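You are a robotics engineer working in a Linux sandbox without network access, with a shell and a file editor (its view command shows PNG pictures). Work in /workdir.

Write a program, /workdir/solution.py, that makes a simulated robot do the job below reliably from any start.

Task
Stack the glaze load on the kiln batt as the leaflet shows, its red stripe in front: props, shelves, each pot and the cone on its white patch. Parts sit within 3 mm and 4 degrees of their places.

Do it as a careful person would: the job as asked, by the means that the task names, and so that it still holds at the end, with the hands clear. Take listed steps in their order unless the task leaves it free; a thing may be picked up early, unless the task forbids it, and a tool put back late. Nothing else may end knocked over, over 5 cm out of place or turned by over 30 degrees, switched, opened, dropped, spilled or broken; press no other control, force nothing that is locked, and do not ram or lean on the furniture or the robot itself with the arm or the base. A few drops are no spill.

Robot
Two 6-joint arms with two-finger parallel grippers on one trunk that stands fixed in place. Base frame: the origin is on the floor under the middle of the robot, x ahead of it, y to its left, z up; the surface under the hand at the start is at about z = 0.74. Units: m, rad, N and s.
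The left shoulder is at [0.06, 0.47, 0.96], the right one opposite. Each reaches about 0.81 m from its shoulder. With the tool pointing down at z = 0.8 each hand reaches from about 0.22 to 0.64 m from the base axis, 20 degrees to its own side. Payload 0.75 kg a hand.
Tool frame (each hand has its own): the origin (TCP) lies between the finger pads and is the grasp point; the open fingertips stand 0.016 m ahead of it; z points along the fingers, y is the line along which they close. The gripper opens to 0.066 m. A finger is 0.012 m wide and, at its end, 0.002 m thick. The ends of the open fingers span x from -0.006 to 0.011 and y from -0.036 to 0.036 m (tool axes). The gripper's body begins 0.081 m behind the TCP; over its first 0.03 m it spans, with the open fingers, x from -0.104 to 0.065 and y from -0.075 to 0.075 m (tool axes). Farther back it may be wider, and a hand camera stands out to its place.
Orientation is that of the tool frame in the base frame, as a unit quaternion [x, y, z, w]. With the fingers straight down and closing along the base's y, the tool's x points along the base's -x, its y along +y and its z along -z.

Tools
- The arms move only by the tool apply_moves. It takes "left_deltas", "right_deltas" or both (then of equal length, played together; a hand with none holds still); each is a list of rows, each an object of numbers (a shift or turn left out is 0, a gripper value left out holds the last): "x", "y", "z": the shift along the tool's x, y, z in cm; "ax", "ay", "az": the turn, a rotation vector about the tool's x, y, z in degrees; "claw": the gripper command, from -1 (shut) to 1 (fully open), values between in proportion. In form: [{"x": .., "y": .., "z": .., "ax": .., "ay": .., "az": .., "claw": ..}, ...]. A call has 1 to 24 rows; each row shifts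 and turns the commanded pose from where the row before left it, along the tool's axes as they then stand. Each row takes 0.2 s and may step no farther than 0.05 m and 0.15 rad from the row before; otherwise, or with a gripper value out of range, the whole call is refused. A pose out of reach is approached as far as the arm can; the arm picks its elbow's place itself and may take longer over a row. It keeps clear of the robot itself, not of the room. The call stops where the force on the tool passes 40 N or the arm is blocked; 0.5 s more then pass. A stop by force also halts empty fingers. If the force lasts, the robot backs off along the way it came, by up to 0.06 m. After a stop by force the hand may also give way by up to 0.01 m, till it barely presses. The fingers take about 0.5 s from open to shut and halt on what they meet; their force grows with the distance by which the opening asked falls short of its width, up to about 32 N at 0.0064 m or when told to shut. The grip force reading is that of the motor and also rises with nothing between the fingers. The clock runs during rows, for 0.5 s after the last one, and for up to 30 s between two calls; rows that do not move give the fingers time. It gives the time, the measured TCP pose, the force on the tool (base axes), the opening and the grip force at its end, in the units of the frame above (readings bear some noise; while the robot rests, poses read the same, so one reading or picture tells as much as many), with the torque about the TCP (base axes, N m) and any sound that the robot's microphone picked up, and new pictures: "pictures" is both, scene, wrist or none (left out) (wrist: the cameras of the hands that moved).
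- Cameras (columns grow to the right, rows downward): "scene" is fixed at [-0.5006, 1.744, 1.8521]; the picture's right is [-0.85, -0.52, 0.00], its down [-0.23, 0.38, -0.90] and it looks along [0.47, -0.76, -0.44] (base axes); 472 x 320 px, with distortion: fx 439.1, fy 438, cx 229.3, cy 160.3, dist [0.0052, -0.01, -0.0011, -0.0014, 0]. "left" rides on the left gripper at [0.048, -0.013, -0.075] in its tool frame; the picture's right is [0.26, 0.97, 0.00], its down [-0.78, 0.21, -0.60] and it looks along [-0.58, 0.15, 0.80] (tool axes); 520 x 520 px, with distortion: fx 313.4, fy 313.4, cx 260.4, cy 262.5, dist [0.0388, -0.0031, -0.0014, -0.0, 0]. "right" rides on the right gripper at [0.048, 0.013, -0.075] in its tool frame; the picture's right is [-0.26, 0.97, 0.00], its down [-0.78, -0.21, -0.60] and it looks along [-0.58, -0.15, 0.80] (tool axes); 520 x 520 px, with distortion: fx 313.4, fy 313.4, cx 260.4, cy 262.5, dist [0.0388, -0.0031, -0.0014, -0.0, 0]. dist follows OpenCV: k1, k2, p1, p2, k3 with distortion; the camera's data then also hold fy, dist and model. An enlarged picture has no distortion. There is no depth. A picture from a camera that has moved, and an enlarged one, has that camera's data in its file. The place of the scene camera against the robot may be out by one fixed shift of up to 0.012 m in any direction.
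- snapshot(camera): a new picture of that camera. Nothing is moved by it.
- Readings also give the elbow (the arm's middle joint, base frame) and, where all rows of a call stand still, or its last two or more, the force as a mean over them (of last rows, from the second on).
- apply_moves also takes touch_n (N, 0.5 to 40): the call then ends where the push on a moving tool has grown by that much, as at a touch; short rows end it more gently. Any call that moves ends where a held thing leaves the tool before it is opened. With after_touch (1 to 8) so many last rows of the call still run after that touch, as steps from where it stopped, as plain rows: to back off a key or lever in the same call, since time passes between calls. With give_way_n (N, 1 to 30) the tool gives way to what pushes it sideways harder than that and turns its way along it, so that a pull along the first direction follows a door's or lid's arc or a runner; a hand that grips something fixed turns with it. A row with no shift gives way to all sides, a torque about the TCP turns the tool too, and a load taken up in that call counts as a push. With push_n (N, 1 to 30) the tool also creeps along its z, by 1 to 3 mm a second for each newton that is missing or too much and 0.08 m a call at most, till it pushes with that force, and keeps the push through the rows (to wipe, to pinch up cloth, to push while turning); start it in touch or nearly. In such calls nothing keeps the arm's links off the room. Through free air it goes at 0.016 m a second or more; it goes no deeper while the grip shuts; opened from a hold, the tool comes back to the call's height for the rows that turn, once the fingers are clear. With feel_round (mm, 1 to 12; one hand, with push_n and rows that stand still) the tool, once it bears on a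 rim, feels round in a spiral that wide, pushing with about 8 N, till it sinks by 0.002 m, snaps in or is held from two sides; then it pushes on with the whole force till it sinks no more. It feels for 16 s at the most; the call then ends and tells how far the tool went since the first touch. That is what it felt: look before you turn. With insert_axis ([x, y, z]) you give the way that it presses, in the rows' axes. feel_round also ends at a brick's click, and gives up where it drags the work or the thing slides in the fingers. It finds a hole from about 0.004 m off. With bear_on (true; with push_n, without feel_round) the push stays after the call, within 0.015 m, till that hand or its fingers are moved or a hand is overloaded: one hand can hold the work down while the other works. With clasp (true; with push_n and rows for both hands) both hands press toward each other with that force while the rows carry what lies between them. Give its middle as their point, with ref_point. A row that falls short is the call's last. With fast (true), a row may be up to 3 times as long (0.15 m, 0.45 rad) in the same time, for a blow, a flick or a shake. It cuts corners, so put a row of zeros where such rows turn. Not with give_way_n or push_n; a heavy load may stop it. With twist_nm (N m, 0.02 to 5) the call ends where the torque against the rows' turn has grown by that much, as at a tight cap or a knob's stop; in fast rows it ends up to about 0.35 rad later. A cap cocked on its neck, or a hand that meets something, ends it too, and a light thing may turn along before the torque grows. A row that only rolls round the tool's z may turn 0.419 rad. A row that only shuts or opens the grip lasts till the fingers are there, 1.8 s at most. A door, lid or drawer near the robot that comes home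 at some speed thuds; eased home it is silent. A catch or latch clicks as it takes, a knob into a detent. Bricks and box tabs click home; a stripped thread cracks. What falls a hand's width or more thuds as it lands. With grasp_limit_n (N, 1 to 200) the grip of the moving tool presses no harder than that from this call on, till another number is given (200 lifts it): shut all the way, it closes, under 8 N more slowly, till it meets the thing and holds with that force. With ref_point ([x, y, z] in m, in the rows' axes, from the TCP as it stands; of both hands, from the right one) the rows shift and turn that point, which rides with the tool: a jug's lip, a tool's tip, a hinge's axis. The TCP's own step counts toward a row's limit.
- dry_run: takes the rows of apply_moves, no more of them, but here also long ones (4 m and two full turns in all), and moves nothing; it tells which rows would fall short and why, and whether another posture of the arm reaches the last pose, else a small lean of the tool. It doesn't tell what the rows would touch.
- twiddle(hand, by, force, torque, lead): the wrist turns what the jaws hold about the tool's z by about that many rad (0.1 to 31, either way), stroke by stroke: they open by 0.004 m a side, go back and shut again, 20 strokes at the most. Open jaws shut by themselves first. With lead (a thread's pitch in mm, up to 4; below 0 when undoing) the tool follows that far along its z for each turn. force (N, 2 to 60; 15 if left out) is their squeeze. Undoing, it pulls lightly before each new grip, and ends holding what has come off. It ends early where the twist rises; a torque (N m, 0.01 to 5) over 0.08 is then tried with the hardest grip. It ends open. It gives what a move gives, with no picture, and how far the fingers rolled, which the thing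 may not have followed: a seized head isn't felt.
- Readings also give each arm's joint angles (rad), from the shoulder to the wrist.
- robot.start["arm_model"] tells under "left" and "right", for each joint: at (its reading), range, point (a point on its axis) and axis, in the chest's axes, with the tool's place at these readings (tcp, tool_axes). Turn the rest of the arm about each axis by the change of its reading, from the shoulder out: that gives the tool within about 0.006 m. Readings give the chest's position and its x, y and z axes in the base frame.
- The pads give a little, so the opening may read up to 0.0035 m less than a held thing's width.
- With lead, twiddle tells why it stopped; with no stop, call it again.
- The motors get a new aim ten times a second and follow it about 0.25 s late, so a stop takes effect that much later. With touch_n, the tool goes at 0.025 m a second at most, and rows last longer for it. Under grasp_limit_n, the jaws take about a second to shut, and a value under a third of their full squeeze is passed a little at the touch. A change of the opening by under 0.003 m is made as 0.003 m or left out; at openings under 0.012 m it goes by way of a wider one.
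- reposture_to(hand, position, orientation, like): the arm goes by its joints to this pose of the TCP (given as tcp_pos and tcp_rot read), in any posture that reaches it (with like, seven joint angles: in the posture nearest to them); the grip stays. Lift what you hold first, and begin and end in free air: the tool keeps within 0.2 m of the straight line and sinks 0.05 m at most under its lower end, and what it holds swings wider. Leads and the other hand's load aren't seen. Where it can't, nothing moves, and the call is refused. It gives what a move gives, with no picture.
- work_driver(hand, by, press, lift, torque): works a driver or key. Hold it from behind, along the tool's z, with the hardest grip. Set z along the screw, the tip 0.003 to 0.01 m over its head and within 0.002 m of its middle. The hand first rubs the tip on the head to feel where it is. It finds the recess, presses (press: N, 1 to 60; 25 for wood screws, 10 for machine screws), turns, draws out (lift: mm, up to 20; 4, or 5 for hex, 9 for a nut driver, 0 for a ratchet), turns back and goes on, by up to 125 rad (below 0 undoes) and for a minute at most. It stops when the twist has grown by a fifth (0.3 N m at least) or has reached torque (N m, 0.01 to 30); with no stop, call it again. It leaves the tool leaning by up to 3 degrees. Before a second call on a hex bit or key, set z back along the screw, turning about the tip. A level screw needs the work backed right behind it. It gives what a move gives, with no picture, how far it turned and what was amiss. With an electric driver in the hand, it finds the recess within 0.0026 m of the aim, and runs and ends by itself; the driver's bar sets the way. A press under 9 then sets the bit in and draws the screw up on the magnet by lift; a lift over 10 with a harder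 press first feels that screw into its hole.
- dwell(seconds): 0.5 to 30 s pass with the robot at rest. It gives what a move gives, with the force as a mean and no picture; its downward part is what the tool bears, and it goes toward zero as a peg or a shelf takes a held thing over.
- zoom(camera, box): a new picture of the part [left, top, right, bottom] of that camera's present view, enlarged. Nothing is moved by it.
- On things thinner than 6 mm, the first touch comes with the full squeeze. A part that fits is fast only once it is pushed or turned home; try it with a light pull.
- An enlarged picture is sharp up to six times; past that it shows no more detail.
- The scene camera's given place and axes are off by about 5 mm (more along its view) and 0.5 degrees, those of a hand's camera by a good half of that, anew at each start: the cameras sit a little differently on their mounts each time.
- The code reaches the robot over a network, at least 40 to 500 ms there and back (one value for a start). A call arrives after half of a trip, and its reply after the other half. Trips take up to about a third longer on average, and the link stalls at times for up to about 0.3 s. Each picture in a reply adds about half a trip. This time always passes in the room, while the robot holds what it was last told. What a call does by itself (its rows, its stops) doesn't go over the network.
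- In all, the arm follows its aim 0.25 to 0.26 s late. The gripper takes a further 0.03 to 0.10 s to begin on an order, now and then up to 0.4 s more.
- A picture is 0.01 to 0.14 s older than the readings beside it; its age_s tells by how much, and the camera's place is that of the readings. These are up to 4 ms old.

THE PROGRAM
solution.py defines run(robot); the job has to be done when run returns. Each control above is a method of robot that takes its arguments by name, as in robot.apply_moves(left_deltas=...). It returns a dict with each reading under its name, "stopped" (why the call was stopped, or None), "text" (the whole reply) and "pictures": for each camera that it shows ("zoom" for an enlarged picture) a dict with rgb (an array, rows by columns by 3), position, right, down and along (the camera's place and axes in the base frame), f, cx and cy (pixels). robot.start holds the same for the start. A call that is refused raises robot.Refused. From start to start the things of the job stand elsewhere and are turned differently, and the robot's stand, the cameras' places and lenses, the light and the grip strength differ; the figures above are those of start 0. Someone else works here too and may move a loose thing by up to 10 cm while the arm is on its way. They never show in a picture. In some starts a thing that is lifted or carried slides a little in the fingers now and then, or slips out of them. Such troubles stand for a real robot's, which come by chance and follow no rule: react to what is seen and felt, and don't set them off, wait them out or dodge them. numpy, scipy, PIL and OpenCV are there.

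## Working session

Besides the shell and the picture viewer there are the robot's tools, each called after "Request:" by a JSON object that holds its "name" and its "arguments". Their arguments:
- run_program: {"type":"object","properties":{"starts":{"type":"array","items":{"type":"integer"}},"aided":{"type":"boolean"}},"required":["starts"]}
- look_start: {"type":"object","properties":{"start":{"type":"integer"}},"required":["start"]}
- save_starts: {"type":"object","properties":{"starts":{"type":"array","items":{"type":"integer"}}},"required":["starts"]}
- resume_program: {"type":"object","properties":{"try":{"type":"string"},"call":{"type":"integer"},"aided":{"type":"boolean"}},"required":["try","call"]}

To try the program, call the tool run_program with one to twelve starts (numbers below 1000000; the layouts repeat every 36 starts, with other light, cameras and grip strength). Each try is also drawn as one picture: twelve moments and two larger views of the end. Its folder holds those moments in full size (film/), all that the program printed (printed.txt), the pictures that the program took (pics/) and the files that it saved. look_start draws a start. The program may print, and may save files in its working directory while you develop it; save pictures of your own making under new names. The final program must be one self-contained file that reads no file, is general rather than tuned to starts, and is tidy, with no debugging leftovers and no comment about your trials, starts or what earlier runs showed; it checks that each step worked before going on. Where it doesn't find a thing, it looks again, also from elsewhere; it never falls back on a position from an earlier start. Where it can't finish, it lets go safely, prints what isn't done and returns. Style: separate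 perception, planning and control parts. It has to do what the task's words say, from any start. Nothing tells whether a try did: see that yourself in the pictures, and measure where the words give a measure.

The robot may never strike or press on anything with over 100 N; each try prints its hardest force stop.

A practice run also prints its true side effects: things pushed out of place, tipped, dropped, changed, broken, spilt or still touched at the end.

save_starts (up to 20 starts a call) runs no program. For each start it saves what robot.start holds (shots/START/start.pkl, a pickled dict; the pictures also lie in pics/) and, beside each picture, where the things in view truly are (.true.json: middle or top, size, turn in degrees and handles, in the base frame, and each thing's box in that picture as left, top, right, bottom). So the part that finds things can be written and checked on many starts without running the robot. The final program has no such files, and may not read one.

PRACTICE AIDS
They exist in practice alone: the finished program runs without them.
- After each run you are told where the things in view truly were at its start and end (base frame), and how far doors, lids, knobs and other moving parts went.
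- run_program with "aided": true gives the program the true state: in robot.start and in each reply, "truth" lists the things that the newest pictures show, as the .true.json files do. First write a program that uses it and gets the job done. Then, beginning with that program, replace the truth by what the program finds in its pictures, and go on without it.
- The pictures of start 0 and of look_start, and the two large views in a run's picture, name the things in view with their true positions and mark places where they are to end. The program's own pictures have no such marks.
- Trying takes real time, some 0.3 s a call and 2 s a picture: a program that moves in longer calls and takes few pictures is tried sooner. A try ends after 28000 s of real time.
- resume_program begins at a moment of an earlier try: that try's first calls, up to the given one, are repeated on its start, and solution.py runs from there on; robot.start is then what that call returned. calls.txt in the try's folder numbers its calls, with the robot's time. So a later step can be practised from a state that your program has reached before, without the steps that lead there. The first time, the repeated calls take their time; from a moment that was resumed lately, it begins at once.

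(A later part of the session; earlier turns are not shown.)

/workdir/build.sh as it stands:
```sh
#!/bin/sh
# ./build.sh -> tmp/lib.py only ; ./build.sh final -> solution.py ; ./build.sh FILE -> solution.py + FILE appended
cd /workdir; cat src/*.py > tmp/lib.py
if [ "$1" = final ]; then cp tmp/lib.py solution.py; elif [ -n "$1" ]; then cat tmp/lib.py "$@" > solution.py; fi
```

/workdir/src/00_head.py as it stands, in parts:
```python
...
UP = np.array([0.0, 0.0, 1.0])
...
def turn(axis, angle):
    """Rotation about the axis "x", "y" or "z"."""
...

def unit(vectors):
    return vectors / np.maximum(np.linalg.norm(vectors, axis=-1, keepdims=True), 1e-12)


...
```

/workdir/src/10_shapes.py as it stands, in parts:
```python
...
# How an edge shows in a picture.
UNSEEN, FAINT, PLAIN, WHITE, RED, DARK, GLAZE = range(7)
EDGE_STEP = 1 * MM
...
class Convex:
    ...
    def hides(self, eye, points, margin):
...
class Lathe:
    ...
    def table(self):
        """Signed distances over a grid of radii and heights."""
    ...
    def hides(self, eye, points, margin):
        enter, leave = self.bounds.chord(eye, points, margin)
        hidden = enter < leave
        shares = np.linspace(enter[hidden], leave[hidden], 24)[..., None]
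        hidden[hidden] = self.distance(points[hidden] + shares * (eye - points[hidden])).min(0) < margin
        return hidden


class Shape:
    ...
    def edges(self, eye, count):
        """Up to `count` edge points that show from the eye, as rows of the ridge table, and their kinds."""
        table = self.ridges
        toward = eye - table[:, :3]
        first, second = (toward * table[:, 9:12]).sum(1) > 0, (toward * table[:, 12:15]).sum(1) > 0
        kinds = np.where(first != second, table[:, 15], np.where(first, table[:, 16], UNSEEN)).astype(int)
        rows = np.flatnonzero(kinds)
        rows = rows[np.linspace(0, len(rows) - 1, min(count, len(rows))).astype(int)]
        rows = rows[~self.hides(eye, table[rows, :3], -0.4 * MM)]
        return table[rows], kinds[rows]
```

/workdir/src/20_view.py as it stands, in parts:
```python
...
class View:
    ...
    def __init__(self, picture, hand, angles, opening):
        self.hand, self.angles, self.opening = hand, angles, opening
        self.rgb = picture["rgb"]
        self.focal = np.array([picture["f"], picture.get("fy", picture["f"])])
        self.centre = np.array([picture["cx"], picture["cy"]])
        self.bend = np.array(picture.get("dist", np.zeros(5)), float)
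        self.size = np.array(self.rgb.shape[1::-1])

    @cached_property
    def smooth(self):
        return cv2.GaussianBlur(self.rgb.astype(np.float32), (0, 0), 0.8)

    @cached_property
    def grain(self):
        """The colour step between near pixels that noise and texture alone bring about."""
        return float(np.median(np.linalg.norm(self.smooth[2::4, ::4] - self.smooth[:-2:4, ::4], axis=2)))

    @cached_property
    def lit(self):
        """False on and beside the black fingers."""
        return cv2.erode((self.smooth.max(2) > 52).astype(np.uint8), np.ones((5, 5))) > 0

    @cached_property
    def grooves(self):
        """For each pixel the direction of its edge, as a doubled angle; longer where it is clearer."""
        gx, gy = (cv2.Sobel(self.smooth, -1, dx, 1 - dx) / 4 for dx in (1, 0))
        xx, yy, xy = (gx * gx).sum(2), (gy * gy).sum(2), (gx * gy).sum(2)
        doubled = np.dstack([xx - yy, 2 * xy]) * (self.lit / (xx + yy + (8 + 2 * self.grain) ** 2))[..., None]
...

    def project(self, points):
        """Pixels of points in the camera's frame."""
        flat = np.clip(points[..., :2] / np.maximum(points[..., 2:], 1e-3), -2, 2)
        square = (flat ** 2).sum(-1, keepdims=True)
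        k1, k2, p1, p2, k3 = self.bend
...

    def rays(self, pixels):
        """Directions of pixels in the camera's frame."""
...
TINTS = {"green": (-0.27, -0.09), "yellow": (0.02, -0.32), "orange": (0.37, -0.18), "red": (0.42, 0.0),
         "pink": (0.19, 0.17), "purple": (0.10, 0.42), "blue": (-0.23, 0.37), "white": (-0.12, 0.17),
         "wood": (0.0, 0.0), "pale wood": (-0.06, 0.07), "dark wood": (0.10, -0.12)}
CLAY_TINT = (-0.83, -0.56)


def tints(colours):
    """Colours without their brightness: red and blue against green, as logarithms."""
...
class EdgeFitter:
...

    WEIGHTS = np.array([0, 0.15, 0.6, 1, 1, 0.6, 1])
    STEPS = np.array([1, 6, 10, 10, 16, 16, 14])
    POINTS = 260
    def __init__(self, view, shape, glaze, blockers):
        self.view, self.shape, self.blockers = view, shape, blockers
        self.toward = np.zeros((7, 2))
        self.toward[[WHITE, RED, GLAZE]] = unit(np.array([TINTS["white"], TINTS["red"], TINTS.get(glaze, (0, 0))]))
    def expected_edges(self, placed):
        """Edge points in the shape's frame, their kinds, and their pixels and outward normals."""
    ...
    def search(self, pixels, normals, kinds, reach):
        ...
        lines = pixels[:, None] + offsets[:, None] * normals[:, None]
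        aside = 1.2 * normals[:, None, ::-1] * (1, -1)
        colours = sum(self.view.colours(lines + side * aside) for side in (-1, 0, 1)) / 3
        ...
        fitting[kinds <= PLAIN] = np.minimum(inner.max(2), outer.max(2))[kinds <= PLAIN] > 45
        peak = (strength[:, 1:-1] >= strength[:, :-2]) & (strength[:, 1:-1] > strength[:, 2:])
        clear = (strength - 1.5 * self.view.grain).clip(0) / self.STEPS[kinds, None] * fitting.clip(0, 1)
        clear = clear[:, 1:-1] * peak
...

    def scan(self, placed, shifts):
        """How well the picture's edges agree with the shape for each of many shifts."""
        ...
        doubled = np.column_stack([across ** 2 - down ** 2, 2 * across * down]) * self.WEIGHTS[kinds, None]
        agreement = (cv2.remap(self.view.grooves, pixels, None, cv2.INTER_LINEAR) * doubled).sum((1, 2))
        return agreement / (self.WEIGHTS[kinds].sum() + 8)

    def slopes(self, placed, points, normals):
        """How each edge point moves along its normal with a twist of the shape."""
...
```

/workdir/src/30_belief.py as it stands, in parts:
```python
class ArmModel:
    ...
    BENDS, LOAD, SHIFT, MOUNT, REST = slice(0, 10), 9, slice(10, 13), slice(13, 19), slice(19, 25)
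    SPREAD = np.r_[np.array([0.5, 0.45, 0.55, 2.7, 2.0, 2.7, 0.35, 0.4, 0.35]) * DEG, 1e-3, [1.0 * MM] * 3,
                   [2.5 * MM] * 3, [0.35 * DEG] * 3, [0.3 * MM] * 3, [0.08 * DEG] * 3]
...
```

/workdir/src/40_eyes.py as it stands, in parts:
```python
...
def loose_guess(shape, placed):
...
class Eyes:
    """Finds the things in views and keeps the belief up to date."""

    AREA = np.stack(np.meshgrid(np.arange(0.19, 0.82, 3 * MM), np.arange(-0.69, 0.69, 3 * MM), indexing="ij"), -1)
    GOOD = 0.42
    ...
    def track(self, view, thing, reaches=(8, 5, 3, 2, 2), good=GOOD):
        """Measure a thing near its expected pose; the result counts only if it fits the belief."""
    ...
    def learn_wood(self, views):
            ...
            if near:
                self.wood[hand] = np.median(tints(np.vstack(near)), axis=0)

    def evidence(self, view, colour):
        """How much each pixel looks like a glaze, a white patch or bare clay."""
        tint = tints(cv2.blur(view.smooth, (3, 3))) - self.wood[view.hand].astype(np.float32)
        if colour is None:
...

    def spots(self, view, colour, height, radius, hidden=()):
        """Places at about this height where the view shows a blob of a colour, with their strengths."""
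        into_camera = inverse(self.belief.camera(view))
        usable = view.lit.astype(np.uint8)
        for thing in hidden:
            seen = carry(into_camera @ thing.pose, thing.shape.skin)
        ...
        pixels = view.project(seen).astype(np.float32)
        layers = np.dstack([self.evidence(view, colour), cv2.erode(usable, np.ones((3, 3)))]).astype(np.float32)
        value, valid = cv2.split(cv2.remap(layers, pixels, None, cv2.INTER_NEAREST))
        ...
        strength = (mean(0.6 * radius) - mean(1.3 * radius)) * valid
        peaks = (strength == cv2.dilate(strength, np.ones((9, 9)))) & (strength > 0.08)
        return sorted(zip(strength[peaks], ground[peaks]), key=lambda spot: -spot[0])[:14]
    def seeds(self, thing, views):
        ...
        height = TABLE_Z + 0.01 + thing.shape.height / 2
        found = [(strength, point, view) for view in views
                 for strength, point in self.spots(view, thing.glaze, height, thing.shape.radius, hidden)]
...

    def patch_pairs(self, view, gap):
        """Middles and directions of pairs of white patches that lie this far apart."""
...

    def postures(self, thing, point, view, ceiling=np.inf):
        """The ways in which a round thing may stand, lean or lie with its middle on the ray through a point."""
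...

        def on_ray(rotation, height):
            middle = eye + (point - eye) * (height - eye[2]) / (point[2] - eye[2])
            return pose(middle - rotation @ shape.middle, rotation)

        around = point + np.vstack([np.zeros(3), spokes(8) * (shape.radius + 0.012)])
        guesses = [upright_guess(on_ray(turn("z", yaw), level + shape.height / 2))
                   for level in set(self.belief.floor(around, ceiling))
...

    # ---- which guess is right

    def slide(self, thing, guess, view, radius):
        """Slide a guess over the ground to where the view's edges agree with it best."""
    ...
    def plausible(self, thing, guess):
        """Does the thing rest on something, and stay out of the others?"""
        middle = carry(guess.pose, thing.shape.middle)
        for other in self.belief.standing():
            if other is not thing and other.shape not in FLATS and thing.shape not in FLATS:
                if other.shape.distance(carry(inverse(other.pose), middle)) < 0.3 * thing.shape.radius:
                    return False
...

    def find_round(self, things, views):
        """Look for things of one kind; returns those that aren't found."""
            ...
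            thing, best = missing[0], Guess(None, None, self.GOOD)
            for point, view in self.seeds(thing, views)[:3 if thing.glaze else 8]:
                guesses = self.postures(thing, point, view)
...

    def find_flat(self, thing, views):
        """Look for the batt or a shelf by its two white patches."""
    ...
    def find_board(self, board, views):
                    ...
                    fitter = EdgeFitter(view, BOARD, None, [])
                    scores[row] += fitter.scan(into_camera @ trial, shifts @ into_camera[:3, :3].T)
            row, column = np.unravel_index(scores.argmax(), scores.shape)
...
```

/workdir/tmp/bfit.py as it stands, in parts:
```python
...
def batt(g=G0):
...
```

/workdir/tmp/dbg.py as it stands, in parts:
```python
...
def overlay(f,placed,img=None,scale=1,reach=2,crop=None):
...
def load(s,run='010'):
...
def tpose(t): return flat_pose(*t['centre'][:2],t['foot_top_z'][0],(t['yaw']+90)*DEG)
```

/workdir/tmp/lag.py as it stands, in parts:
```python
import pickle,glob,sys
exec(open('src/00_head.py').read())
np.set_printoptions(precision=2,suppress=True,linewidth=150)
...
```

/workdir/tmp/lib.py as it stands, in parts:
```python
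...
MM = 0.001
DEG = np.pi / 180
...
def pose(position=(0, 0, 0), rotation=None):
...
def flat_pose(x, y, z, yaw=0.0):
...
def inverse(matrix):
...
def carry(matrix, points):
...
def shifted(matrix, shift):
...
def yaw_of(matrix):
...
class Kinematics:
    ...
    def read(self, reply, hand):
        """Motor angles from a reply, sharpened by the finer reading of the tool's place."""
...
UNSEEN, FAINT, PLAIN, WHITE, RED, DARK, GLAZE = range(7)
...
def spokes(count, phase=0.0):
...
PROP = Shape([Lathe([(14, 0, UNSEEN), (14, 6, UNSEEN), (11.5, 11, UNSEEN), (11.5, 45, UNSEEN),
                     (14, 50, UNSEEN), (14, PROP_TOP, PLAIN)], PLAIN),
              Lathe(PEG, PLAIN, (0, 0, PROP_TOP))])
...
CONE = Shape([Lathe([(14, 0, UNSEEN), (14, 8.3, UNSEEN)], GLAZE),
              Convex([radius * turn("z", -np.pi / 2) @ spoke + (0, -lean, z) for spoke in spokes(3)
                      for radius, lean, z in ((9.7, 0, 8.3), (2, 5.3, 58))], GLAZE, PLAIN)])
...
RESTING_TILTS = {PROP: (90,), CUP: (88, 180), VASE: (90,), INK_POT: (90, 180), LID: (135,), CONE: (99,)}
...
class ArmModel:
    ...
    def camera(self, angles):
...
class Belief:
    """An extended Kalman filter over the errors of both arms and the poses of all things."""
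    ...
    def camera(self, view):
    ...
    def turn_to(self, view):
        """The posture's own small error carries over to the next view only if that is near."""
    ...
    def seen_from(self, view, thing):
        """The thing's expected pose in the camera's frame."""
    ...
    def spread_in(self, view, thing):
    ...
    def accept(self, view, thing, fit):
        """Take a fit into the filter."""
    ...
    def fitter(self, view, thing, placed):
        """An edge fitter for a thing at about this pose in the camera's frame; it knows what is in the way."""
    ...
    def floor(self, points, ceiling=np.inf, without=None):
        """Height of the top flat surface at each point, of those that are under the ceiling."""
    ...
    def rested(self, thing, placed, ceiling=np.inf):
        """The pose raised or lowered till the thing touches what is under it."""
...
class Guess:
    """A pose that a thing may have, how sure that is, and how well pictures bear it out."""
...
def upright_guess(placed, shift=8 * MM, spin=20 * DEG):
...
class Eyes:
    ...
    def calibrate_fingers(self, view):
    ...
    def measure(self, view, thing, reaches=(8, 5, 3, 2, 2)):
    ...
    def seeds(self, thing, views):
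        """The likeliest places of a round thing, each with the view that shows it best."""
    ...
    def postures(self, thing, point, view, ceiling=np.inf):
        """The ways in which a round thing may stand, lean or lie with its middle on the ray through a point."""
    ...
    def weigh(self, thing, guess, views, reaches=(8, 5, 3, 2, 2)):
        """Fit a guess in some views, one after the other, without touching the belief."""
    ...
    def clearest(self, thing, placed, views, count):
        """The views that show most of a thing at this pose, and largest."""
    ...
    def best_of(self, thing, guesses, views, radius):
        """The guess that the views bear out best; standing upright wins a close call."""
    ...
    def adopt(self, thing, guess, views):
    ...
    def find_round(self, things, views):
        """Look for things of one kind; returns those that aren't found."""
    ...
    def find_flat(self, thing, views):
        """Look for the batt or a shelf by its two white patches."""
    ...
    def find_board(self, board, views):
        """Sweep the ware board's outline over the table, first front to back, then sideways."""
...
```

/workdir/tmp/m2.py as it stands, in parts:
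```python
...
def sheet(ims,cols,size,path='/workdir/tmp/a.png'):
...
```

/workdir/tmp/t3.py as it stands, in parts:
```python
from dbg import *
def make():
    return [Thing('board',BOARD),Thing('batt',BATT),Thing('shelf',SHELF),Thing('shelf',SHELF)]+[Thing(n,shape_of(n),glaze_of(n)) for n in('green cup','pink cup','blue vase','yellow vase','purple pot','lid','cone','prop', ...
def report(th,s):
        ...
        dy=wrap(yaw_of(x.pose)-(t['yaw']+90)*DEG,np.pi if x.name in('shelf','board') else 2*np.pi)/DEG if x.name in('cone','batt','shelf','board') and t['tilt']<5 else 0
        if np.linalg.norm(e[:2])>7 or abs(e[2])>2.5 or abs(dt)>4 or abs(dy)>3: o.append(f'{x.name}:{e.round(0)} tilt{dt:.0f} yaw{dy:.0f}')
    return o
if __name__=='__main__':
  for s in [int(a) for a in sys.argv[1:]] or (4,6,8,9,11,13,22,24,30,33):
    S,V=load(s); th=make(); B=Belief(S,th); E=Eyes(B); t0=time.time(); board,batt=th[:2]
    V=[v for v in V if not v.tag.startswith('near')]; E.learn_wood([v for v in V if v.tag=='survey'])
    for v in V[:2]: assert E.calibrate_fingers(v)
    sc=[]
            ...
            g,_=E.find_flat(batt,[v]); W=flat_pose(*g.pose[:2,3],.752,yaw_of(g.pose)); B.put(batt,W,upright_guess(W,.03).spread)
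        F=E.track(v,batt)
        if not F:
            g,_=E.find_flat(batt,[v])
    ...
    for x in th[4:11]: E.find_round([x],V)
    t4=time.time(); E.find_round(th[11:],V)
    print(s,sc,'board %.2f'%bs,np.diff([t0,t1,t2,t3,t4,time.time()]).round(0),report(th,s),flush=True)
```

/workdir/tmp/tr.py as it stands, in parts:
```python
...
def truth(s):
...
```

```bash
cd /workdir; python3 - <<'E'
p='src/30_belief.py'; s=open(p).read()
s=s.replace("np.array([0.5, 0.45,","np.array([0.9, 0.45,")
open(p,'w').write(s)
p='src/20_view.py'; s=open(p).read()
s=s.replace('''        self.size = np.array(self.rgb.shape[1::-1])
''','''        self.size = np.array(self.rgb.shape[1::-1])
        self.wood = None
''')
a=s.index("        aside = 1.2 *"); b=s.index("        peak = (strength")
s=s[:a]+'''        aside = 1.5 * normals[:, None, ::-1] * (1, -1)
        before, middle, after = (self.view.colours(lines + side * aside) for side in (-1, 0, 1))
        colours = (before + middle + after) / 3
        inner, outer = colours[:, :-2], colours[:, 2:]
        strength = np.linalg.norm(inner - outer, axis=2)
        shades = (tints(colours) - self.view.wood) @ self.toward.T
        shades = shades[np.arange(len(kinds)), :, kinds]
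        fitting = (shades[:, :-2] - shades[:, 2:]) / 0.03
        fitting[kinds == GLAZE] = np.minimum(fitting, shades[:, :-2] / 0.05 - 0.5)[kinds == GLAZE]
        fitting[kinds == DARK] = (outer - inner)[kinds == DARK].sum(2) > 0
        fitting[kinds <= PLAIN] = np.minimum(inner.max(2), outer.max(2))[kinds <= PLAIN] > 45
        slant = np.linalg.norm(before - after, axis=2)[:, 1:-1] - 1.5 * self.view.grain
        fitting = fitting.clip(0, 1) * (1.5 - 2 * slant / (strength + 1)).clip(0, 1)
'''+s[b:]
s=s.replace("self.STEPS[kinds, None] * fitting.clip(0, 1)","self.STEPS[kinds, None] * fitting")
open(p,'w').write(s)
p='src/40_eyes.py'; s=open(p).read()
s=s.replace("np.arange(0.19, 0.82, 3 * MM)","np.arange(0.19, 0.80, 3 * MM)")
s=s.replace('''                self.wood[hand] = np.median(tints(np.vstack(near)), axis=0)
''','''                self.wood[hand] = np.median(tints(np.vstack(near)), axis=0)
        for view in views:
            view.wood = self.wood[view.hand]
''')
s=s.replace("self.wood[view.hand].astype(np.float32)","view.wood")
s=s.replace('''        middle = carry(guess.pose, thing.shape.middle)
        for other''','''        middle = carry(guess.pose, thing.shape.middle)
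        if not self.in_range(middle):
            return False
        for other''')
s=s.replace('''    def evidence(self''','''    def in_range(self, points):
        """Is a place on the part of the table that the load can be on?"""
        gaps = [np.linalg.norm(points[..., :2] - arm.kinematics.shoulder[:2], axis=-1)
                for arm in self.belief.arms.values()]
        return (np.minimum(*gaps) < 0.78) & (points[..., 0] < 0.78)

    def evidence(self''')
s=s.replace("& (strength > 0.08)","& (strength > 0.08) & self.in_range(ground)")
s=s.replace("[:3 if thing.glaze else 8]","[:8]")
open(p,'w').write(s)
s=open('tmp/t3.py').read()
s=s.replace("E.learn_wood([v for v in V if v.tag=='survey'])","E.learn_wood([v for v in V if v.tag=='survey'])\n    for v in V: v.wood=E.wood[v.hand]")
s=s.replace("        F=E.track(v,batt)\n","        F=E.track(v,batt,good=.7)\n")
s=s.replace("np.linalg.norm(e[:2])>7","np.linalg.norm(e[:2])>15")
s=s.replace("    def make","    def make")
s=s.replace("if __name__","""SC=[]
_ad=Eyes.adopt
def ad(self,t,g,v): SC.append(f'{t.name[:3]}{g.score:.2f}'); _ad(self,t,g,v)
Eyes.adopt=ad
if __name__""").replace("report(th,s),flush","' '.join(SC[3:]),report(th,s),flush").replace("t0=time.time();","t0=time.time(); SC.clear();").replace("print(s,sc,","print(s,min(sc),")
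open('tmp/t3.py','w').write(s)
E
./build.sh; (python3 tmp/t3.py 4 6 8 9 11 > tmp/o1.txt 2>&1 &  python3 tmp/t3.py 13 22 24 30 33 > tmp/o2.txt 2>&1; wait; cat tmp/o1.txt tmp/o2.txt); python3 -m cProfile -s tottime tmp/t3.py 9 | head -24 | cut -c1-140
```

```text
4 0.79 board 2.58 [ 1.  0.  2. 16.  9.] gre0.68 pin0.69 blu0.66 yel0.43 pur0.67 lid0.55 pro0.61 pro0.55 ['cone:MISSING', 'prop:MISSING', 'prop:MISSING']
6 0.74 board 2.36 [ 0.  0.  2. 14.  3.] gre0.65 pin0.76 blu0.74 yel0.73 pur0.60 lid0.55 con0.61 ['shelf:[13. -8.  0.] tilt0 yaw-1', 'lid:[ 8. -6. -7.] tilt140 yaw0', 'prop:MISSING', 'prop:MISSING', 'prop:MISSING', 'prop:MISSING']
8 0.79 board 2.91 [ 1.  0.  2. 13. 11.] gre0.65 pin0.74 blu0.80 yel0.52 pur0.76 con0.59 pro0.62 pro0.69 pro0.53 ['lid:MISSING', 'prop:MISSING']
9 0.77 board 2.45 [ 0.  0.  2. 13.  9.] gre0.75 pin0.78 blu0.72 yel0.55 pur0.68 lid0.53 con0.65 pro0.66 pro0.65 pro0.72 pro0.55 ['prop:[ 8. -0. -4.] tilt-1 yaw0']
11 0.76 board 2.57 [ 1.  0.  2. 18. 10.] gre0.81 pin0.77 blu0.65 yel0.43 pur0.67 lid0.59 con0.54 pro0.61 pro0.67 pro0.65 ['cone:[3. 2. 0.] tilt0 yaw-4', 'prop:MISSING']
13 0.77 board 2.63 [ 0.  0.  2. 13. 13.] gre0.80 pin0.75 blu0.73 yel0.56 pur0.70 lid0.47 con0.66 pro0.57 pro0.54 pro0.58 ['prop:MISSING']
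22 0.78 board 2.99 [ 1.  0.  2. 13.  6.] gre0.78 pin0.85 blu0.77 yel0.62 pur0.72 lid0.52 con0.65 pro0.69 ['cone:[ 2.  2. -3.] tilt6 yaw0', 'prop:MISSING', 'prop:MISSING', 'prop:MISSING']
24 0.78 board 2.86 [ 1.  0.  2. 12.  3.] gre0.77 pin0.78 blu0.75 yel0.63 pur0.71 lid0.58 con0.60 ['prop:MISSING', 'prop:MISSING', 'prop:MISSING', 'prop:MISSING']
30 0.77 board 2.59 [ 1.  0.  3. 18.  3.] gre0.67 pin0.59 blu0.72 yel0.52 pur0.77 lid0.58 con0.53 ['prop:MISSING', 'prop:MISSING', 'prop:MISSING', 'prop:MISSING']
33 0.74 board 3.07 [ 0.  0.  3. 18.  7.] gre0.79 pin0.47 blu0.72 yel0.65 pur0.58 con0.59 pro0.57 ['lid:MISSING', 'cone:[-7. -1. -0.] tilt0 yaw10', 'prop:MISSING', 'prop:MISSING', 'prop:MISSING']
9 0.77 board 2.45 [ 1.  0.  3. 15. 12.] gre0.75 pin0.78 blu0.72 yel0.55 pur0.68 lid0.53 con0.65 pro0.66 pro0.65 pro0.72 pro0.55 ['prop:[ 8. 
         10229919 function calls (10164838 primitive calls) in 30.748 seconds

   Ordered by: internal time

   ncalls  tottime  percall  cumtime  percall filename:lineno(function)
   282334    9.081    0.000    9.081    0.000 {method 'reduce' of 'numpy.ufunc' objects}
      197    1.867    0.009    7.370    0.037 lib.py:917(evidence)
     8606    1.708    0.000    2.425    0.000 lib.py:492(project)
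     4378    1.104    0.000    3.301    0.001 lib.py:565(search)
    46041    0.838    0.000    2.185    0.000 lib.py:247(chord)
      817    0.674    0.001    0.674    0.001 {GaussianBlur}
     5751    0.667    0.000    3.573    0.001 lib.py:370(edges)
    45325    0.634    0.000    1.956    0.000 numeric.py:1556(cross)
    19881    0.632    0.000    1.221    0.000 lib.py:315(distance)
    14362    0.563    0.000    0.563    0.000 {remap}
    19434    0.484    0.000    3.107    0.000 lib.py:321(hides)
   276459    0.465    0.000    0.732    0.000 numeric.py:1420(normalize_axis_tuple)
   254819    0.457    0.000    0.457    0.000 {built-in method numpy.array}
      105    0.447    0.004    0.447    0.004 {method 'argmin' of 'numpy.ndarray' objects}
    63536    0.442    0.000    0.456    0.000 lib.py:52(carry)
   100752    0.426    0.000    1.514    0.000 _linalg.py:2623(norm)
      287    0.387    0.001    1.046    0.004 lib.py:911(in_range)
     1007    0.381    0.000   11.304    0.011 lib.py:609(fit)
```

```bash
cd /workdir; cat > tmp/x.py <<'E'
from t3 import *
def setup(s,names=None):
    S,V=load(s); th=make(); B=Belief(S,th); E=Eyes(B); board,batt=th[:2]
    E.learn_wood([v for v in V if v.tag=='survey'])
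    for v in V: v.wood=E.wood[v.hand]
    for v in V[:2]: E.calibrate_fingers(v)
    for v in [v for v in V if v.tag=='batt']:
        g,_=E.find_flat(batt,[v])
        if g.pose is None: continue
        if batt.pose is None: W=flat_pose(*g.pose[:2,3],.752,yaw_of(g.pose)); B.put(batt,W,upright_guess(W,.03).spread)
        B.turn_to(v); X=B.seen_from(v,batt); F=B.fitter(v,batt,X).fit(X,B.spread_in(v,batt),inverse(B.camera(v))@g.pose); B.accept(v,batt,F)
    N=V; V=[v for v in V if not v.tag.startswith('near')]
    E.find_board(board,[v for v in V if v.tag=='survey'])
    for x in th[2:4]:
        g,v=E.find_flat(x,V)
        if v: W=flat_pose(*g.pose[:2,3],.752,yaw_of(g.pose)); E.adopt(x,upright_guess(W),[v]+V)
    return th,B,E,V,N
if __name__=='__main__':
  ims=[]
  for s in(6,24):
    th,B,E,V,N=setup(s)
    for x in th[4:11]: E.find_round([x],V)
    sd=E.seeds(th[11],V); print([p[:2].round(2).tolist() for p,v in sd[:16]]); print([t['centre'][:2] for t in truth(s) if 'prop' in t['name']])
    for x in(th[7],th[9]):
        for v in E.clearest(x,x.pose,V,3):
            X=B.seen_from(v,x); f=B.fitter(v,x,X); ims.append(overlay(f,E.measure(v,x).pose,scale=4,crop=1.3)[::-1,::-1])
  sheet(ims,6,260)
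E
cp tmp/x.py tmp/t4.py; python3 tmp/t4.py
```

```text
[[0.78, 0.28], [0.73, -0.17], [0.72, -0.11], [0.77, -0.18], [0.78, -0.22], [0.72, -0.14], [0.73, -0.08], [0.48, 0.59], [0.56, 0.59], [0.43, 0.15], [0.69, 0.59], [0.68, -0.09], [0.41, -0.15], [0.43, 0.21], [0.43, 0.42], [0.24, -0.1]]
[[0.405, 0.15], [0.405, 0.21], [0.405, 0.27], [0.415, 0.434]]
[[0.76, 0.29], [0.76, 0.21], [0.72, -0.15], [0.77, -0.19], [0.76, -0.16], [0.71, -0.13], [0.68, -0.1], [0.72, -0.07], [0.46, 0.6], [0.74, -0.09], [0.39, 0.26], [0.37, -0.15], [0.68, 0.62], [0.41, 0.16], [0.26, 0.07], [0.71, 0.42]]
[[0.388, 0.273], [0.396, 0.322], [0.401, 0.159], [0.402, 0.219]]
```

View /workdir/tmp/a.png

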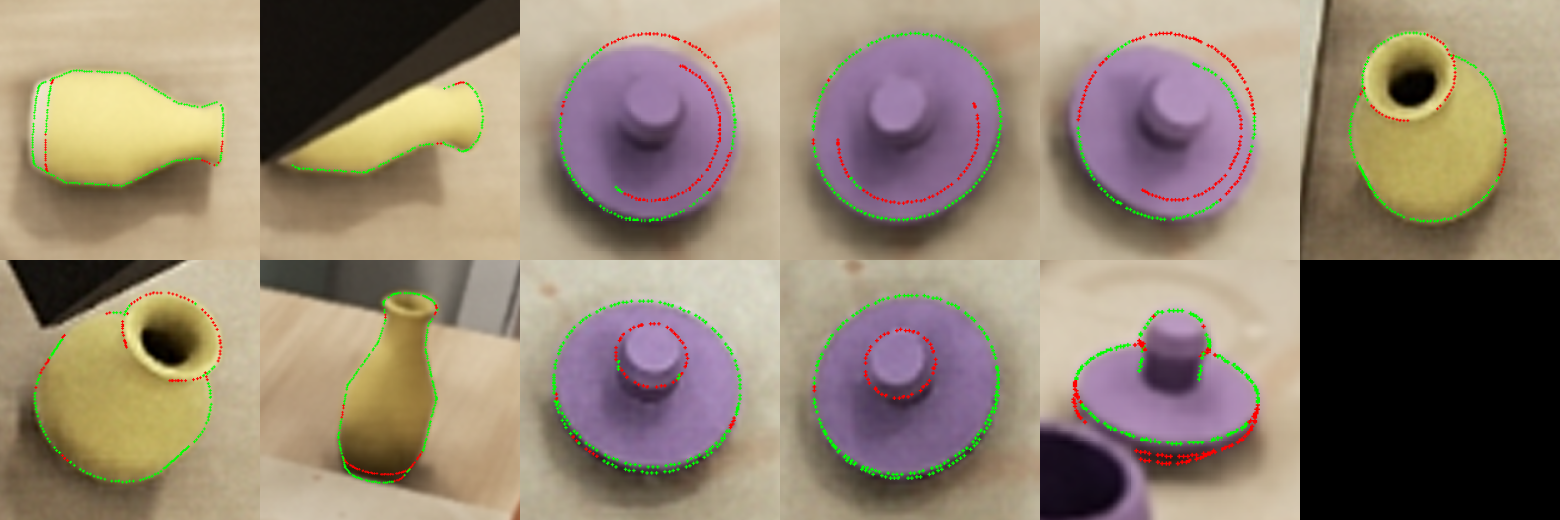

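```bash
cd /workdir; python3 - <<'E'
p='src/10_shapes.py'; s=open(p).read()
s=s.replace('''        rows = rows[~self.hides(eye, table[rows, :3], -0.4 * MM)]
        return table[rows], kinds[rows]''','''        rows = rows[~self.hides(eye, table[rows, :3], -0.4 * MM)]
        outlines = rows[(first != second)[rows] & (kinds[rows] == GLAZE)]
        if len(outlines):
            aside = unit(np.cross(table[outlines, 3:6], toward[outlines]))
            aside *= np.sign((aside * table[outlines, 6:9]).sum(1, keepdims=True))
            behind = table[outlines, :3] + 2 * MM * aside - toward[outlines]
            kinds[outlines[self.hides(eye, behind, 0)]] = INNER
        return table[rows], kinds[rows]''')
s=s.replace("UNSEEN, FAINT, PLAIN, WHITE, RED, DARK, GLAZE = range(7)","UNSEEN, FAINT, INNER, PLAIN, WHITE, RED, DARK, GLAZE = range(8)")
s=s.replace("        hidden = enter < leave\n        shares","        hidden = enter < leave\n        if not hidden.any():\n            return hidden\n        shares")
open(p,'w').write(s)
p='src/20_view.py'; s=open(p).read()
s=s.replace("[0, 0.15, 0.6, 1, 1, 0.6, 1]","[0, 0.15, 0.5, 0.6, 1, 1, 0.6, 1]").replace("[1, 6, 10, 10, 16, 16, 14]","[1, 6, 8, 10, 10, 16, 16, 12]").replace("np.zeros((7, 2))","np.zeros((len(self.WEIGHTS), 2))")
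s=s.replace('''    @cached_property
    def grooves''','''    @cached_property
    def tint(self):
        return tints(cv2.blur(self.smooth, (3, 3))) - self.wood

    @cached_property
    def labels(self):
        """For each pixel the index of the nearest entry of TINTS."""
        cells = (self.tint * 50 + 50.5).clip(0, 100).astype(int)
        return NEAREST_TINT[cells[..., 0], cells[..., 1]]

    @cached_property
    def grooves''')
s=s.replace('''CLAY_TINT = (-0.83, -0.56)
''','''CLAY_TINT = (-0.83, -0.56)
NEAREST_TINT = np.argmin([np.hypot(*(np.mgrid[-50:51, -50:51] / 50 - np.reshape(centre, (2, 1, 1))))
                          for centre in TINTS.values()], axis=0)
''')
s=s.replace("cv2.erode((self.smooth.max(2) > 52).astype(np.uint8), np.ones((5, 5))) > 0","cv2.dilate(cv2.inRange(self.smooth, (0, 0, 0), (52, 52, 52)), np.ones((5, 5))) == 0")
open(p,'w').write(s)
p='src/40_eyes.py'; s=open(p).read()
a=s.index("    def evidence(self"); b=s.index("    def spots(self")
s=s[:a]+'''    @staticmethod
    def evidence(view, colour):
        """How much each pixel looks like a glaze, a white patch or bare clay, and where that can be told."""
        if colour is None:
            clay = view.tint @ np.float32(CLAY_TINT) / 0.03
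            return clay.clip(-1, 2.5), view.lit & (np.abs(clay) < 3.2)
        if colour == "white":
            return (view.tint @ np.float32(unit(np.array(TINTS["white"]))) / 0.15).clip(-1, 1.5), view.lit
        return view.labels == list(TINTS).index(colour), view.lit

'''+s[b:]
s=s.replace("        usable = view.lit.astype(np.uint8)\n","        evidence, usable = self.evidence(view, colour)\n        usable = usable.astype(np.uint8)\n")
s=s.replace("np.dstack([self.evidence(view, colour), cv2.erode(usable, np.ones((3, 3)))])","np.dstack([evidence, cv2.erode(usable, np.ones((5, 5)))])")
s=s.replace("& (strength > 0.08) & self.in_range(ground)\n","& (strength > 0.08)\n        peaks[peaks] = self.in_range(ground[peaks])\n")
s=s.replace("level + shape.height / 2))","level + shape.height * (0.65 if shape is PROP else 0.5)))")
s=s.replace("            return pose(middle - rotation @ shape.middle, rotation)\n","            return pose(middle - rotation @ (UP * shape.height * share), rotation)\n").replace("def on_ray(rotation, height):","def on_ray(rotation, height, share=0.5):")
s=s.replace("upright_guess(on_ray(turn(\"z\", yaw), level + shape.height * (0.65 if shape is PROP else 0.5)))","upright_guess(on_ray(turn(\"z\", yaw), level + shape.height * brightest, brightest))")
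s=s.replace("        around = point +","        brightest = 0.7 if shape is PROP else 0.5\n        around = point +")
open(p,'w').write(s)
p='src/00_head.py'; s=open(p).read()
s=s.replace('''    return vectors / np.maximum(np.linalg.norm(vectors, axis=-1, keepdims=True), 1e-12)''','''    return vectors / np.sqrt(dot(vectors, vectors) + 1e-24)[..., None]''').replace("def unit(",'''def dot(first, second):
    return np.einsum("...i,...i->...", first, second)


def unit(''')
open(p,'w').write(s)
p='src/20_view.py'; s=open(p).read()
a=s.index("        flat = np.clip(points"); b=s.index("    def rays(")
s=s[:a]+'''        depth = np.maximum(points[..., 2], 1e-3)
        x, y = (points[..., 0] / depth).clip(-2, 2), (points[..., 1] / depth).clip(-2, 2)
        square = x * x + y * y
        k1, k2, p1, p2, k3 = self.bend
        scale = 1 + square * (k1 + square * (k2 + square * k3)) + 2 * (p2 * x + p1 * y)
        return np.stack([(x * scale + p2 * square) * self.focal[0] + self.centre[0],
                         (y * scale + p1 * square) * self.focal[1] + self.centre[1]], axis=-1)

'''+s[b:]
s=s.replace("gx * gx).sum(2), (gy * gy).sum(2), (gx * gy).sum(2)","gx, gx), dot(gy, gy), dot(gx, gy)").replace("xx, yy, xy = (gx, gx)","xx, yy, xy = dot(gx, gx)")
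s=s.replace("agreement = (cv2.remap(self.view.grooves, pixels, None, cv2.INTER_LINEAR) * doubled).sum((1, 2))","agreement = cv2.remap(self.view.grooves, pixels, None, cv2.INTER_LINEAR).reshape(len(shifts), -1) @ doubled.ravel()")
open(p,'w').write(s)
p='src/10_shapes.py'; s=open(p).read()
s=s.replace("(toward * table[:, 9:12]).sum(1) > 0, (toward * table[:, 12:15]).sum(1) > 0","dot(toward, table[:, 9:12]) > 0, dot(toward, table[:, 12:15]) > 0")
open(p,'w').write(s)
E
./build.sh; export OMP_NUM_THREADS=1; (python3 tmp/t3.py 4 6 8 9 11 > tmp/o1.txt 2>&1 &  python3 tmp/t3.py 13 22 24 30 33 > tmp/o2.txt 2>&1; wait; cat tmp/o1.txt tmp/o2.txt)
```

```text
4 0.79 board 2.58 [0. 0. 2. 8. 9.] gre0.69 pin0.70 blu0.68 yel0.49 pur0.68 lid0.63 pro0.60 pro0.62 pro0.53 ['cone:MISSING', 'prop:MISSING']
6 0.74 board 2.36 [ 0.  0.  2.  5. 13.] gre0.67 pin0.77 blu0.81 yel0.74 pur0.61 lid0.57 con0.70 pro0.58 pro0.57 pro0.53 pro0.45 ['shelf:[13. -7.  0.] tilt0 yaw-1', 'shelf:[14. -9.  0.] tilt0 yaw-1', 'prop:[17. -8. -2.] tilt6 yaw0']
8 0.79 board 2.91 [ 0.  0.  1.  6. 10.] gre0.70 pin0.74 blu0.86 yel0.53 pur0.76 con0.69 pro0.69 pro0.61 pro0.58 pro0.57 ['lid:MISSING']
9 0.77 board 2.45 [0. 0. 2. 6. 5.] gre0.76 pin0.78 blu0.75 yel0.58 pur0.68 lid0.59 con0.66 pro0.62 pro0.65 pro0.73 pro0.62 ['prop:[ 8.  0. -3.] tilt-1 yaw0']
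11 0.76 board 2.57 [1. 0. 2. 7. 7.] gre0.81 pin0.77 blu0.66 yel0.44 pur0.67 lid0.65 con0.72 pro0.61 pro0.67 pro0.65 pro0.55 []
13 0.77 board 2.63 [0. 0. 2. 5. 7.] gre0.81 pin0.76 blu0.74 yel0.58 pur0.70 lid0.50 con0.70 pro0.61 pro0.54 ['prop:MISSING', 'prop:MISSING']
22 0.78 board 2.99 [0. 0. 2. 5. 4.] gre0.79 pin0.87 blu0.85 yel0.65 pur0.73 lid0.58 con0.68 pro0.69 ['cone:[ 2.  2. -2.] tilt5 yaw0', 'prop:MISSING', 'prop:MISSING', 'prop:MISSING']
24 0.78 board 2.86 [ 0.  0.  2.  5. 12.] gre0.76 pin0.78 blu0.77 yel0.70 pur0.72 lid0.66 con0.69 pro0.64 pro0.54 pro0.59 pro0.52 []
30 0.77 board 2.59 [1. 0. 2. 7. 6.] gre0.69 pin0.61 blu0.74 yel0.52 pur0.77 lid0.69 con0.60 pro0.49 ['prop:MISSING', 'prop:MISSING', 'prop:MISSING']
33 0.74 board 3.07 [ 0.  0.  3.  7. 11.] gre0.78 pin0.47 blu0.79 yel0.79 pur0.59 lid0.55 con0.67 pro0.61 pro0.56 pro0.56 ['prop:MISSING']
```

```bash
cd /workdir; cat > tmp/x.py <<'E'
from t4 import *
ims=[]
for s,key in((4,'cone'),(8,'lid'),(4,'prop'),(13,'prop'),(22,'prop'),(30,'prop'),(33,'prop')):
    th,B,E,V,N=setup(s); x=[t for t in th if t.name==key][0]
    for y in th[4:11]:
        if y is not x: E.find_round([y],V)
    sd=E.seeds(x,V); off=th[1].pose[:3,3]-tpose([t for t in truth(s) if 'batt' in t['name']][0])[:3,3]; o=[]
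    for t in truth(s):
        if key in t['name']:
            c=np.array(t['centre'])+off; d=[np.linalg.norm(p[:2]-c[:2]) for p,v in sd]; k=int(np.argmin(d)); p,v=sd[k]
            gs=E.postures(x,p,v); ch=E.clearest(x,gs[0].pose,V,3); g=E.best_of(x,gs,ch,.022) if ch else Guess(None,None)
            g2=E.weigh(x,upright_guess(shifted(tpose(t),off)),ch)
            o.append(f'rank{k} d{d[k]*1e3:.0f} n{len(ch)} sc{g.score:.2f} true{g2.score:.2f}')
    print(s,key,o, [p[:2].round(2).tolist() for p,v in sd[:6]])
E
python3 tmp/x.py
```

```text
4 cone ['rank0 d14 n3 sc0.32 true0.17'] [[0.47, -0.44], [0.43, -0.02], [0.48, -0.4], [0.43, -0.07]]
8 lid ['rank0 d1 n3 sc0.31 true0.53'] [[0.7, -0.19]]
4 prop ['rank2 d19 n3 sc0.60 true0.59', 'rank60 d10 n3 sc0.57 true0.54', 'rank1 d5 n3 sc0.52 true0.52', 'rank4 d16 n3 sc0.64 true0.64'] [[0.77, 0.27], [0.48, 0.36], [0.48, 0.17], [0.42, 0.09], [0.49, 0.1], [0.45, -0.19]]
13 prop ['rank6 d16 n3 sc0.53 true0.54', 'rank28 d19 n3 sc0.60 true0.60', 'rank8 d19 n3 sc0.61 true0.62', 'rank72 d17 n3 sc0.52 true0.62'] [[0.55, -0.65], [0.74, -0.48], [0.76, -0.41], [0.49, 0.3], [0.77, -0.53], [0.59, -0.49]]
22 prop ['rank3 d18 n3 sc0.68 true0.68', 'rank11 d12 n3 sc0.54 true0.54', 'rank13 d10 n3 sc0.59 true0.59', 'rank54 d10 n3 sc0.63 true0.63'] [[0.62, 0.44], [0.39, 0.45], [0.36, 0.44], [0.47, 0.1], [0.42, 0.15], [0.53, -0.63]]
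30 prop ['rank10 d13 n3 sc0.54 true0.53', 'rank5 d7 n3 sc0.49 true0.50', 'rank8 d23 n3 sc0.62 true0.62', 'rank17 d16 n3 sc0.59 true0.55'] [[0.75, 0.32], [0.75, -0.2], [0.72, -0.12], [0.76, -0.23], [0.72, -0.2], [0.41, 0.35]]
33 prop ['rank34 d13 n3 sc0.68 true0.18', 'rank5 d12 n3 sc0.56 true0.56', 'rank7 d12 n3 sc0.54 true0.54', 'rank9 d8 n3 sc0.55 true0.55'] [[0.7, 0.32], [0.75, 0.32], [0.39, 0.41], [0.75, -0.17], [0.72, -0.15], [0.41, 0.15]]
```

```bash
cd /workdir; python3 - <<'E'
p='src/20_view.py'; s=open(p).read()
a=s.index("    def scan(self"); b=s.index("    def slopes(self, placed")
s=s[:a]+'''    def scan(self, placed, shifts, coloured=True):
        """How well the picture's edges and colours agree with the shape for each of many shifts."""
        points, kinds, _, normals = (column[::4] for column in self.expected_edges(placed))
        if len(points) < 6:
            return np.zeros(len(shifts))
        pixels = self.view.project(carry(placed, points) + shifts[:, None])

        def sampled(image, offset=0.0):
            spots = (pixels + offset * normals).astype(np.float32)
            return cv2.remap(image, spots, None, cv2.INTER_LINEAR).reshape(len(shifts), -1)

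        weights = self.WEIGHTS[kinds] / (self.WEIGHTS[kinds].sum() + 6)
        across, down = normals.T
        doubled = np.column_stack([across ** 2 - down ** 2, 2 * across * down]) * weights[:, None]
        agreement = sampled(self.view.grooves) @ doubled.ravel()
        if coloured:
            colour = self.view.likeness(self.glaze)
            agreement += 0.6 * (sampled(colour, -3) - sampled(colour, 3)) @ (weights * (kinds != INNER))
        return agreement

'''+s[b:]
s=s.replace("self.view, self.shape, self.blockers = view, shape, blockers","self.view, self.shape, self.glaze, self.blockers = view, shape, glaze, blockers")
a=s.index("    @cached_property\n    def labels"); b=s.index("    @cached_property\n    def grooves")
s=s[:a]+'''    def likeness(self, colour):
        """How much each pixel looks like a glaze, a white patch or, for None, bare clay; about 0 to 1."""
        if colour not in self.likenesses:
            if colour is None:
                clay = self.tint @ np.float32(CLAY_TINT) / 0.045
                image = clay.clip(-0.6, 1.5) * (np.abs(clay) < 2.2)
            elif colour == "white":
                image = (self.tint @ np.float32(unit(np.array(TINTS["white"]))) / 0.15).clip(-1, 1.5)
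            else:
                cells = (self.tint * 50 + 50.5).clip(0, 100).astype(int)
                image = NEAREST_TINT[cells[..., 0], cells[..., 1]] == list(TINTS).index(colour)
            self.likenesses[colour] = (image * self.lit).astype(np.float32)
        return self.likenesses[colour]

'''+s[b:]
s=s.replace("        self.wood = None\n","        self.wood = None\n        self.likenesses = {}\n")
open(p,'w').write(s)
p='src/40_eyes.py'; s=open(p).read()
a=s.index("    @staticmethod\n    def evidence"); b=s.index("    def spots(self")
s=s[:a]+s[b:]
s=s.replace("        evidence, usable = self.evidence(view, colour)\n        usable = usable.astype(np.uint8)\n","        usable = view.lit.astype(np.uint8)\n")
s=s.replace("np.dstack([evidence, cv2.erode(usable, np.ones((5, 5)))])","np.dstack([view.likeness(colour), usable])")
s=s.replace("(strength > 0.08)","(strength > 0.05)")
s=s.replace("fitter.scan(into_camera @ trial, shifts @ into_camera[:3, :3].T)","fitter.scan(into_camera @ trial, shifts @ into_camera[:3, :3].T, False)")
a=s.index("        found = [(strength"); b=s.index("    def patch_pairs")
s=s[:a]+'''        found = []
        for view in views:
            eye = self.belief.camera(view)[:3, 3]
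            found += [(strength / max(np.linalg.norm(point - eye), 0.25) ** 2, point, view)
                      for strength, point in self.spots(view, thing.glaze, height, thing.shape.radius, hidden)]
        seeds = []
        for _, point, view in sorted(found, key=lambda spot: -spot[0]):
            if sum(np.linalg.norm(point - other) < 0.025 for other, _ in seeds) < 1:
                seeds.append((point, view))

        def promise(seed):
            guesses = self.postures(thing, *seed, tilts=RESTING_TILTS[thing.shape][:1], headings=6, spins=1)
            return max(self.slide(thing, guess, seed[1], 0.016).score for guess in guesses)

        return sorted(seeds[:5 if thing.glaze else 40], key=promise, reverse=True)

'''+s[b:]
a=s.index("    def postures("); b=s.index("    # ---- which guess")
s=s[:a]+'''    def postures(self, thing, point, view, tilts=None, headings=16, spins=None, ceiling=np.inf):
        """The ways in which a round thing may stand, lean or lie with its middle on the ray through a point."""
        shape, eye = thing.shape, self.belief.camera(view)[:3, 3]
        spins = spins or (4 if shape is CONE else 1)

        def on_ray(rotation, height, share=0.5):
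            middle = eye + (point - eye) * (height - eye[2]) / (point[2] - eye[2])
            return pose(middle - rotation @ (UP * shape.height * share), rotation)

        def angles(count):
            return np.arange(count) * 2 * np.pi / count

        brightest = 0.7 if shape is PROP else 0.5
        around = point + np.vstack([np.zeros(3), spokes(8) * (shape.radius + 0.012)])
        guesses = [upright_guess(on_ray(turn("z", spin), level + shape.height * brightest, brightest))
                   for level in set(self.belief.floor(around, ceiling)) for spin in angles(4 * spins - 3)]
        for tilt in tilts or (27, *RESTING_TILTS[shape]):
            for heading in angles({27: headings // 2, 180: 1}.get(tilt, headings)):
                rotation = turn("z", heading) @ turn("y", tilt * DEG)
                height = carry(self.belief.rested(thing, on_ray(rotation, point[2]), ceiling), shape.middle)[2]
                guesses += [loose_guess(shape, on_ray(rotation @ turn("z", spin), height)) for spin in angles(spins)]
        return guesses

'''+s[b:]
a=s.index("    def find_round("); b=s.index("    def find_flat")
s=s[:a]+'''    def recognise(self, thing, point, view, views):
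        guesses = self.postures(thing, point, view)
        chosen = self.clearest(thing, guesses[0].pose, views, 3)
        return (self.best_of(thing, guesses, chosen, 0.02) if chosen else Guess(None, None)), point

    def find_round(self, things, views):
        """Look for things of one kind. Returns the places that are worth a closer look if some aren't found."""
        missing, doubtful = list(things), []
        for point, view in self.seeds(missing[0], views)[:2 + 3 * len(things)]:
            guess, _ = self.recognise(missing[0], point, view, views)
            if guess.score > 0.52:
                self.adopt(missing.pop(0), guess, self.clearest(things[0], guess.pose, views, 4))
                if not missing:
                    return []
            else:
                doubtful.append((guess.score, point))
        return [point for _, point in sorted(doubtful, key=lambda pair: -pair[0])]

'''+s[b:]
s=s.replace("self.adopt(missing.pop(0), guess, self.clearest(things[0], guess.pose, views, 4))","thing = missing.pop(0)\n                self.adopt(thing, guess, self.clearest(thing, guess.pose, views, 4))")
s=s.replace("        return (self.best_of(thing, guesses, chosen, 0.02) if chosen else Guess(None, None)), point","        return self.best_of(thing, guesses, chosen, 0.02) if chosen else Guess(None, None)").replace("guess, _ = self.recognise","guess = self.recognise")
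open(p,'w').write(s)
s=open('tmp/t3.py').read()
s=s.replace("    for x in th[4:11]: E.find_round([x],V)","    for x in th[4:11]:\n        d=E.find_round([x],V)\n        if d: SC.append(str(d[0][:2].round(2)))").replace("E.find_round(th[11:],V)","d=E.find_round(th[11:],V); SC.append(str([p[:2].round(2).tolist() for p in d[:3]]))").replace("np.linalg.norm(e[:2])>15","np.linalg.norm(e[:2])>20")
open('tmp/t3.py','w').write(s)
E
./build.sh; export OMP_NUM_THREADS=1; (python3 tmp/t3.py 4 6 8 9 11 > tmp/o1.txt 2>&1 &  python3 tmp/t3.py 13 22 24 30 33 > tmp/o2.txt 2>&1; wait; cat tmp/o1.txt tmp/o2.txt)
```

```text
4 0.79 board 2.50 [0. 0. 2. 7. 4.] gre0.74 pin0.70 blu0.66 [ 0.69 -0.38] pur0.68 lid0.63 con0.64 pro0.52 pro0.62 pro0.64 pro0.61 [] ['yellow vase:MISSING']
6 0.74 board 2.37 [0. 0. 2. 6. 6.] gre0.66 pin0.76 blu0.81 yel0.74 pur0.65 lid0.73 con0.70 pro0.58 pro0.53 pro0.57 [[0.42, 0.26], [0.39, -0.31], [0.4, 0.35]] ['prop:[17. -8. -2.] tilt6 yaw0', 'prop:MISSING']
8 0.79 board 2.88 [1. 0. 2. 6. 4.] gre0.66 pin0.74 blu0.86 yel0.53 pur0.77 lid0.52 con0.69 pro0.68 pro0.53 pro0.57 pro0.60 [] []
9 0.77 board 2.46 [0. 0. 2. 5. 7.] gre0.76 pin0.74 blu0.75 yel0.58 pur0.69 lid0.59 con0.67 pro0.66 pro0.65 pro0.63 pro0.73 [] ['prop:[ 7.  0. -3.] tilt-1 yaw0']
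11 0.76 board 2.58 [1. 0. 2. 8. 3.] gre0.81 pin0.78 blu0.66 [ 0.66 -0.13] pur0.68 lid0.66 con0.72 pro0.67 pro0.55 pro0.65 pro0.61 [] ['yellow vase:MISSING']
13 0.77 board 2.59 [0. 0. 2. 5. 3.] gre0.81 pin0.76 blu0.74 yel0.58 pur0.70 lid0.55 con0.71 pro0.60 pro0.62 pro0.60 pro0.54 [] []
22 0.78 board 2.96 [0. 0. 2. 5. 3.] gre0.79 pin0.85 blu0.85 yel0.63 pur0.73 lid0.58 con0.65 pro0.69 pro0.59 pro0.63 pro0.58 [] ['cone:[-1.  2. -2.] tilt7 yaw0']
24 0.78 board 2.91 [0. 0. 2. 6. 7.] gre0.70 pin0.81 blu0.77 yel0.70 pur0.72 lid0.65 con0.69 pro0.67 pro0.54 pro0.60 [[0.39, 0.26], [0.71, -0.13], [0.75, 0.29]] ['prop:MISSING']
30 0.77 board 2.47 [1. 0. 2. 6. 6.] gre0.68 pin0.61 blu0.74 yel0.53 pur0.77 lid0.69 con0.60 pro0.62 pro0.59 pro0.54 [[0.41, 0.35], [0.74, -0.14], [0.71, -0.17]] ['prop:MISSING']
33 0.74 board 3.04 [0. 0. 3. 8. 6.] gre0.78 [ 0.42 -0.25] blu0.78 yel0.79 pur0.59 lid0.71 con0.67 pro0.54 pro0.55 pro0.57 pro0.69 [] ['pink cup:MISSING', 'lid:[ -5.  -2. -10.] tilt175 yaw0']
```

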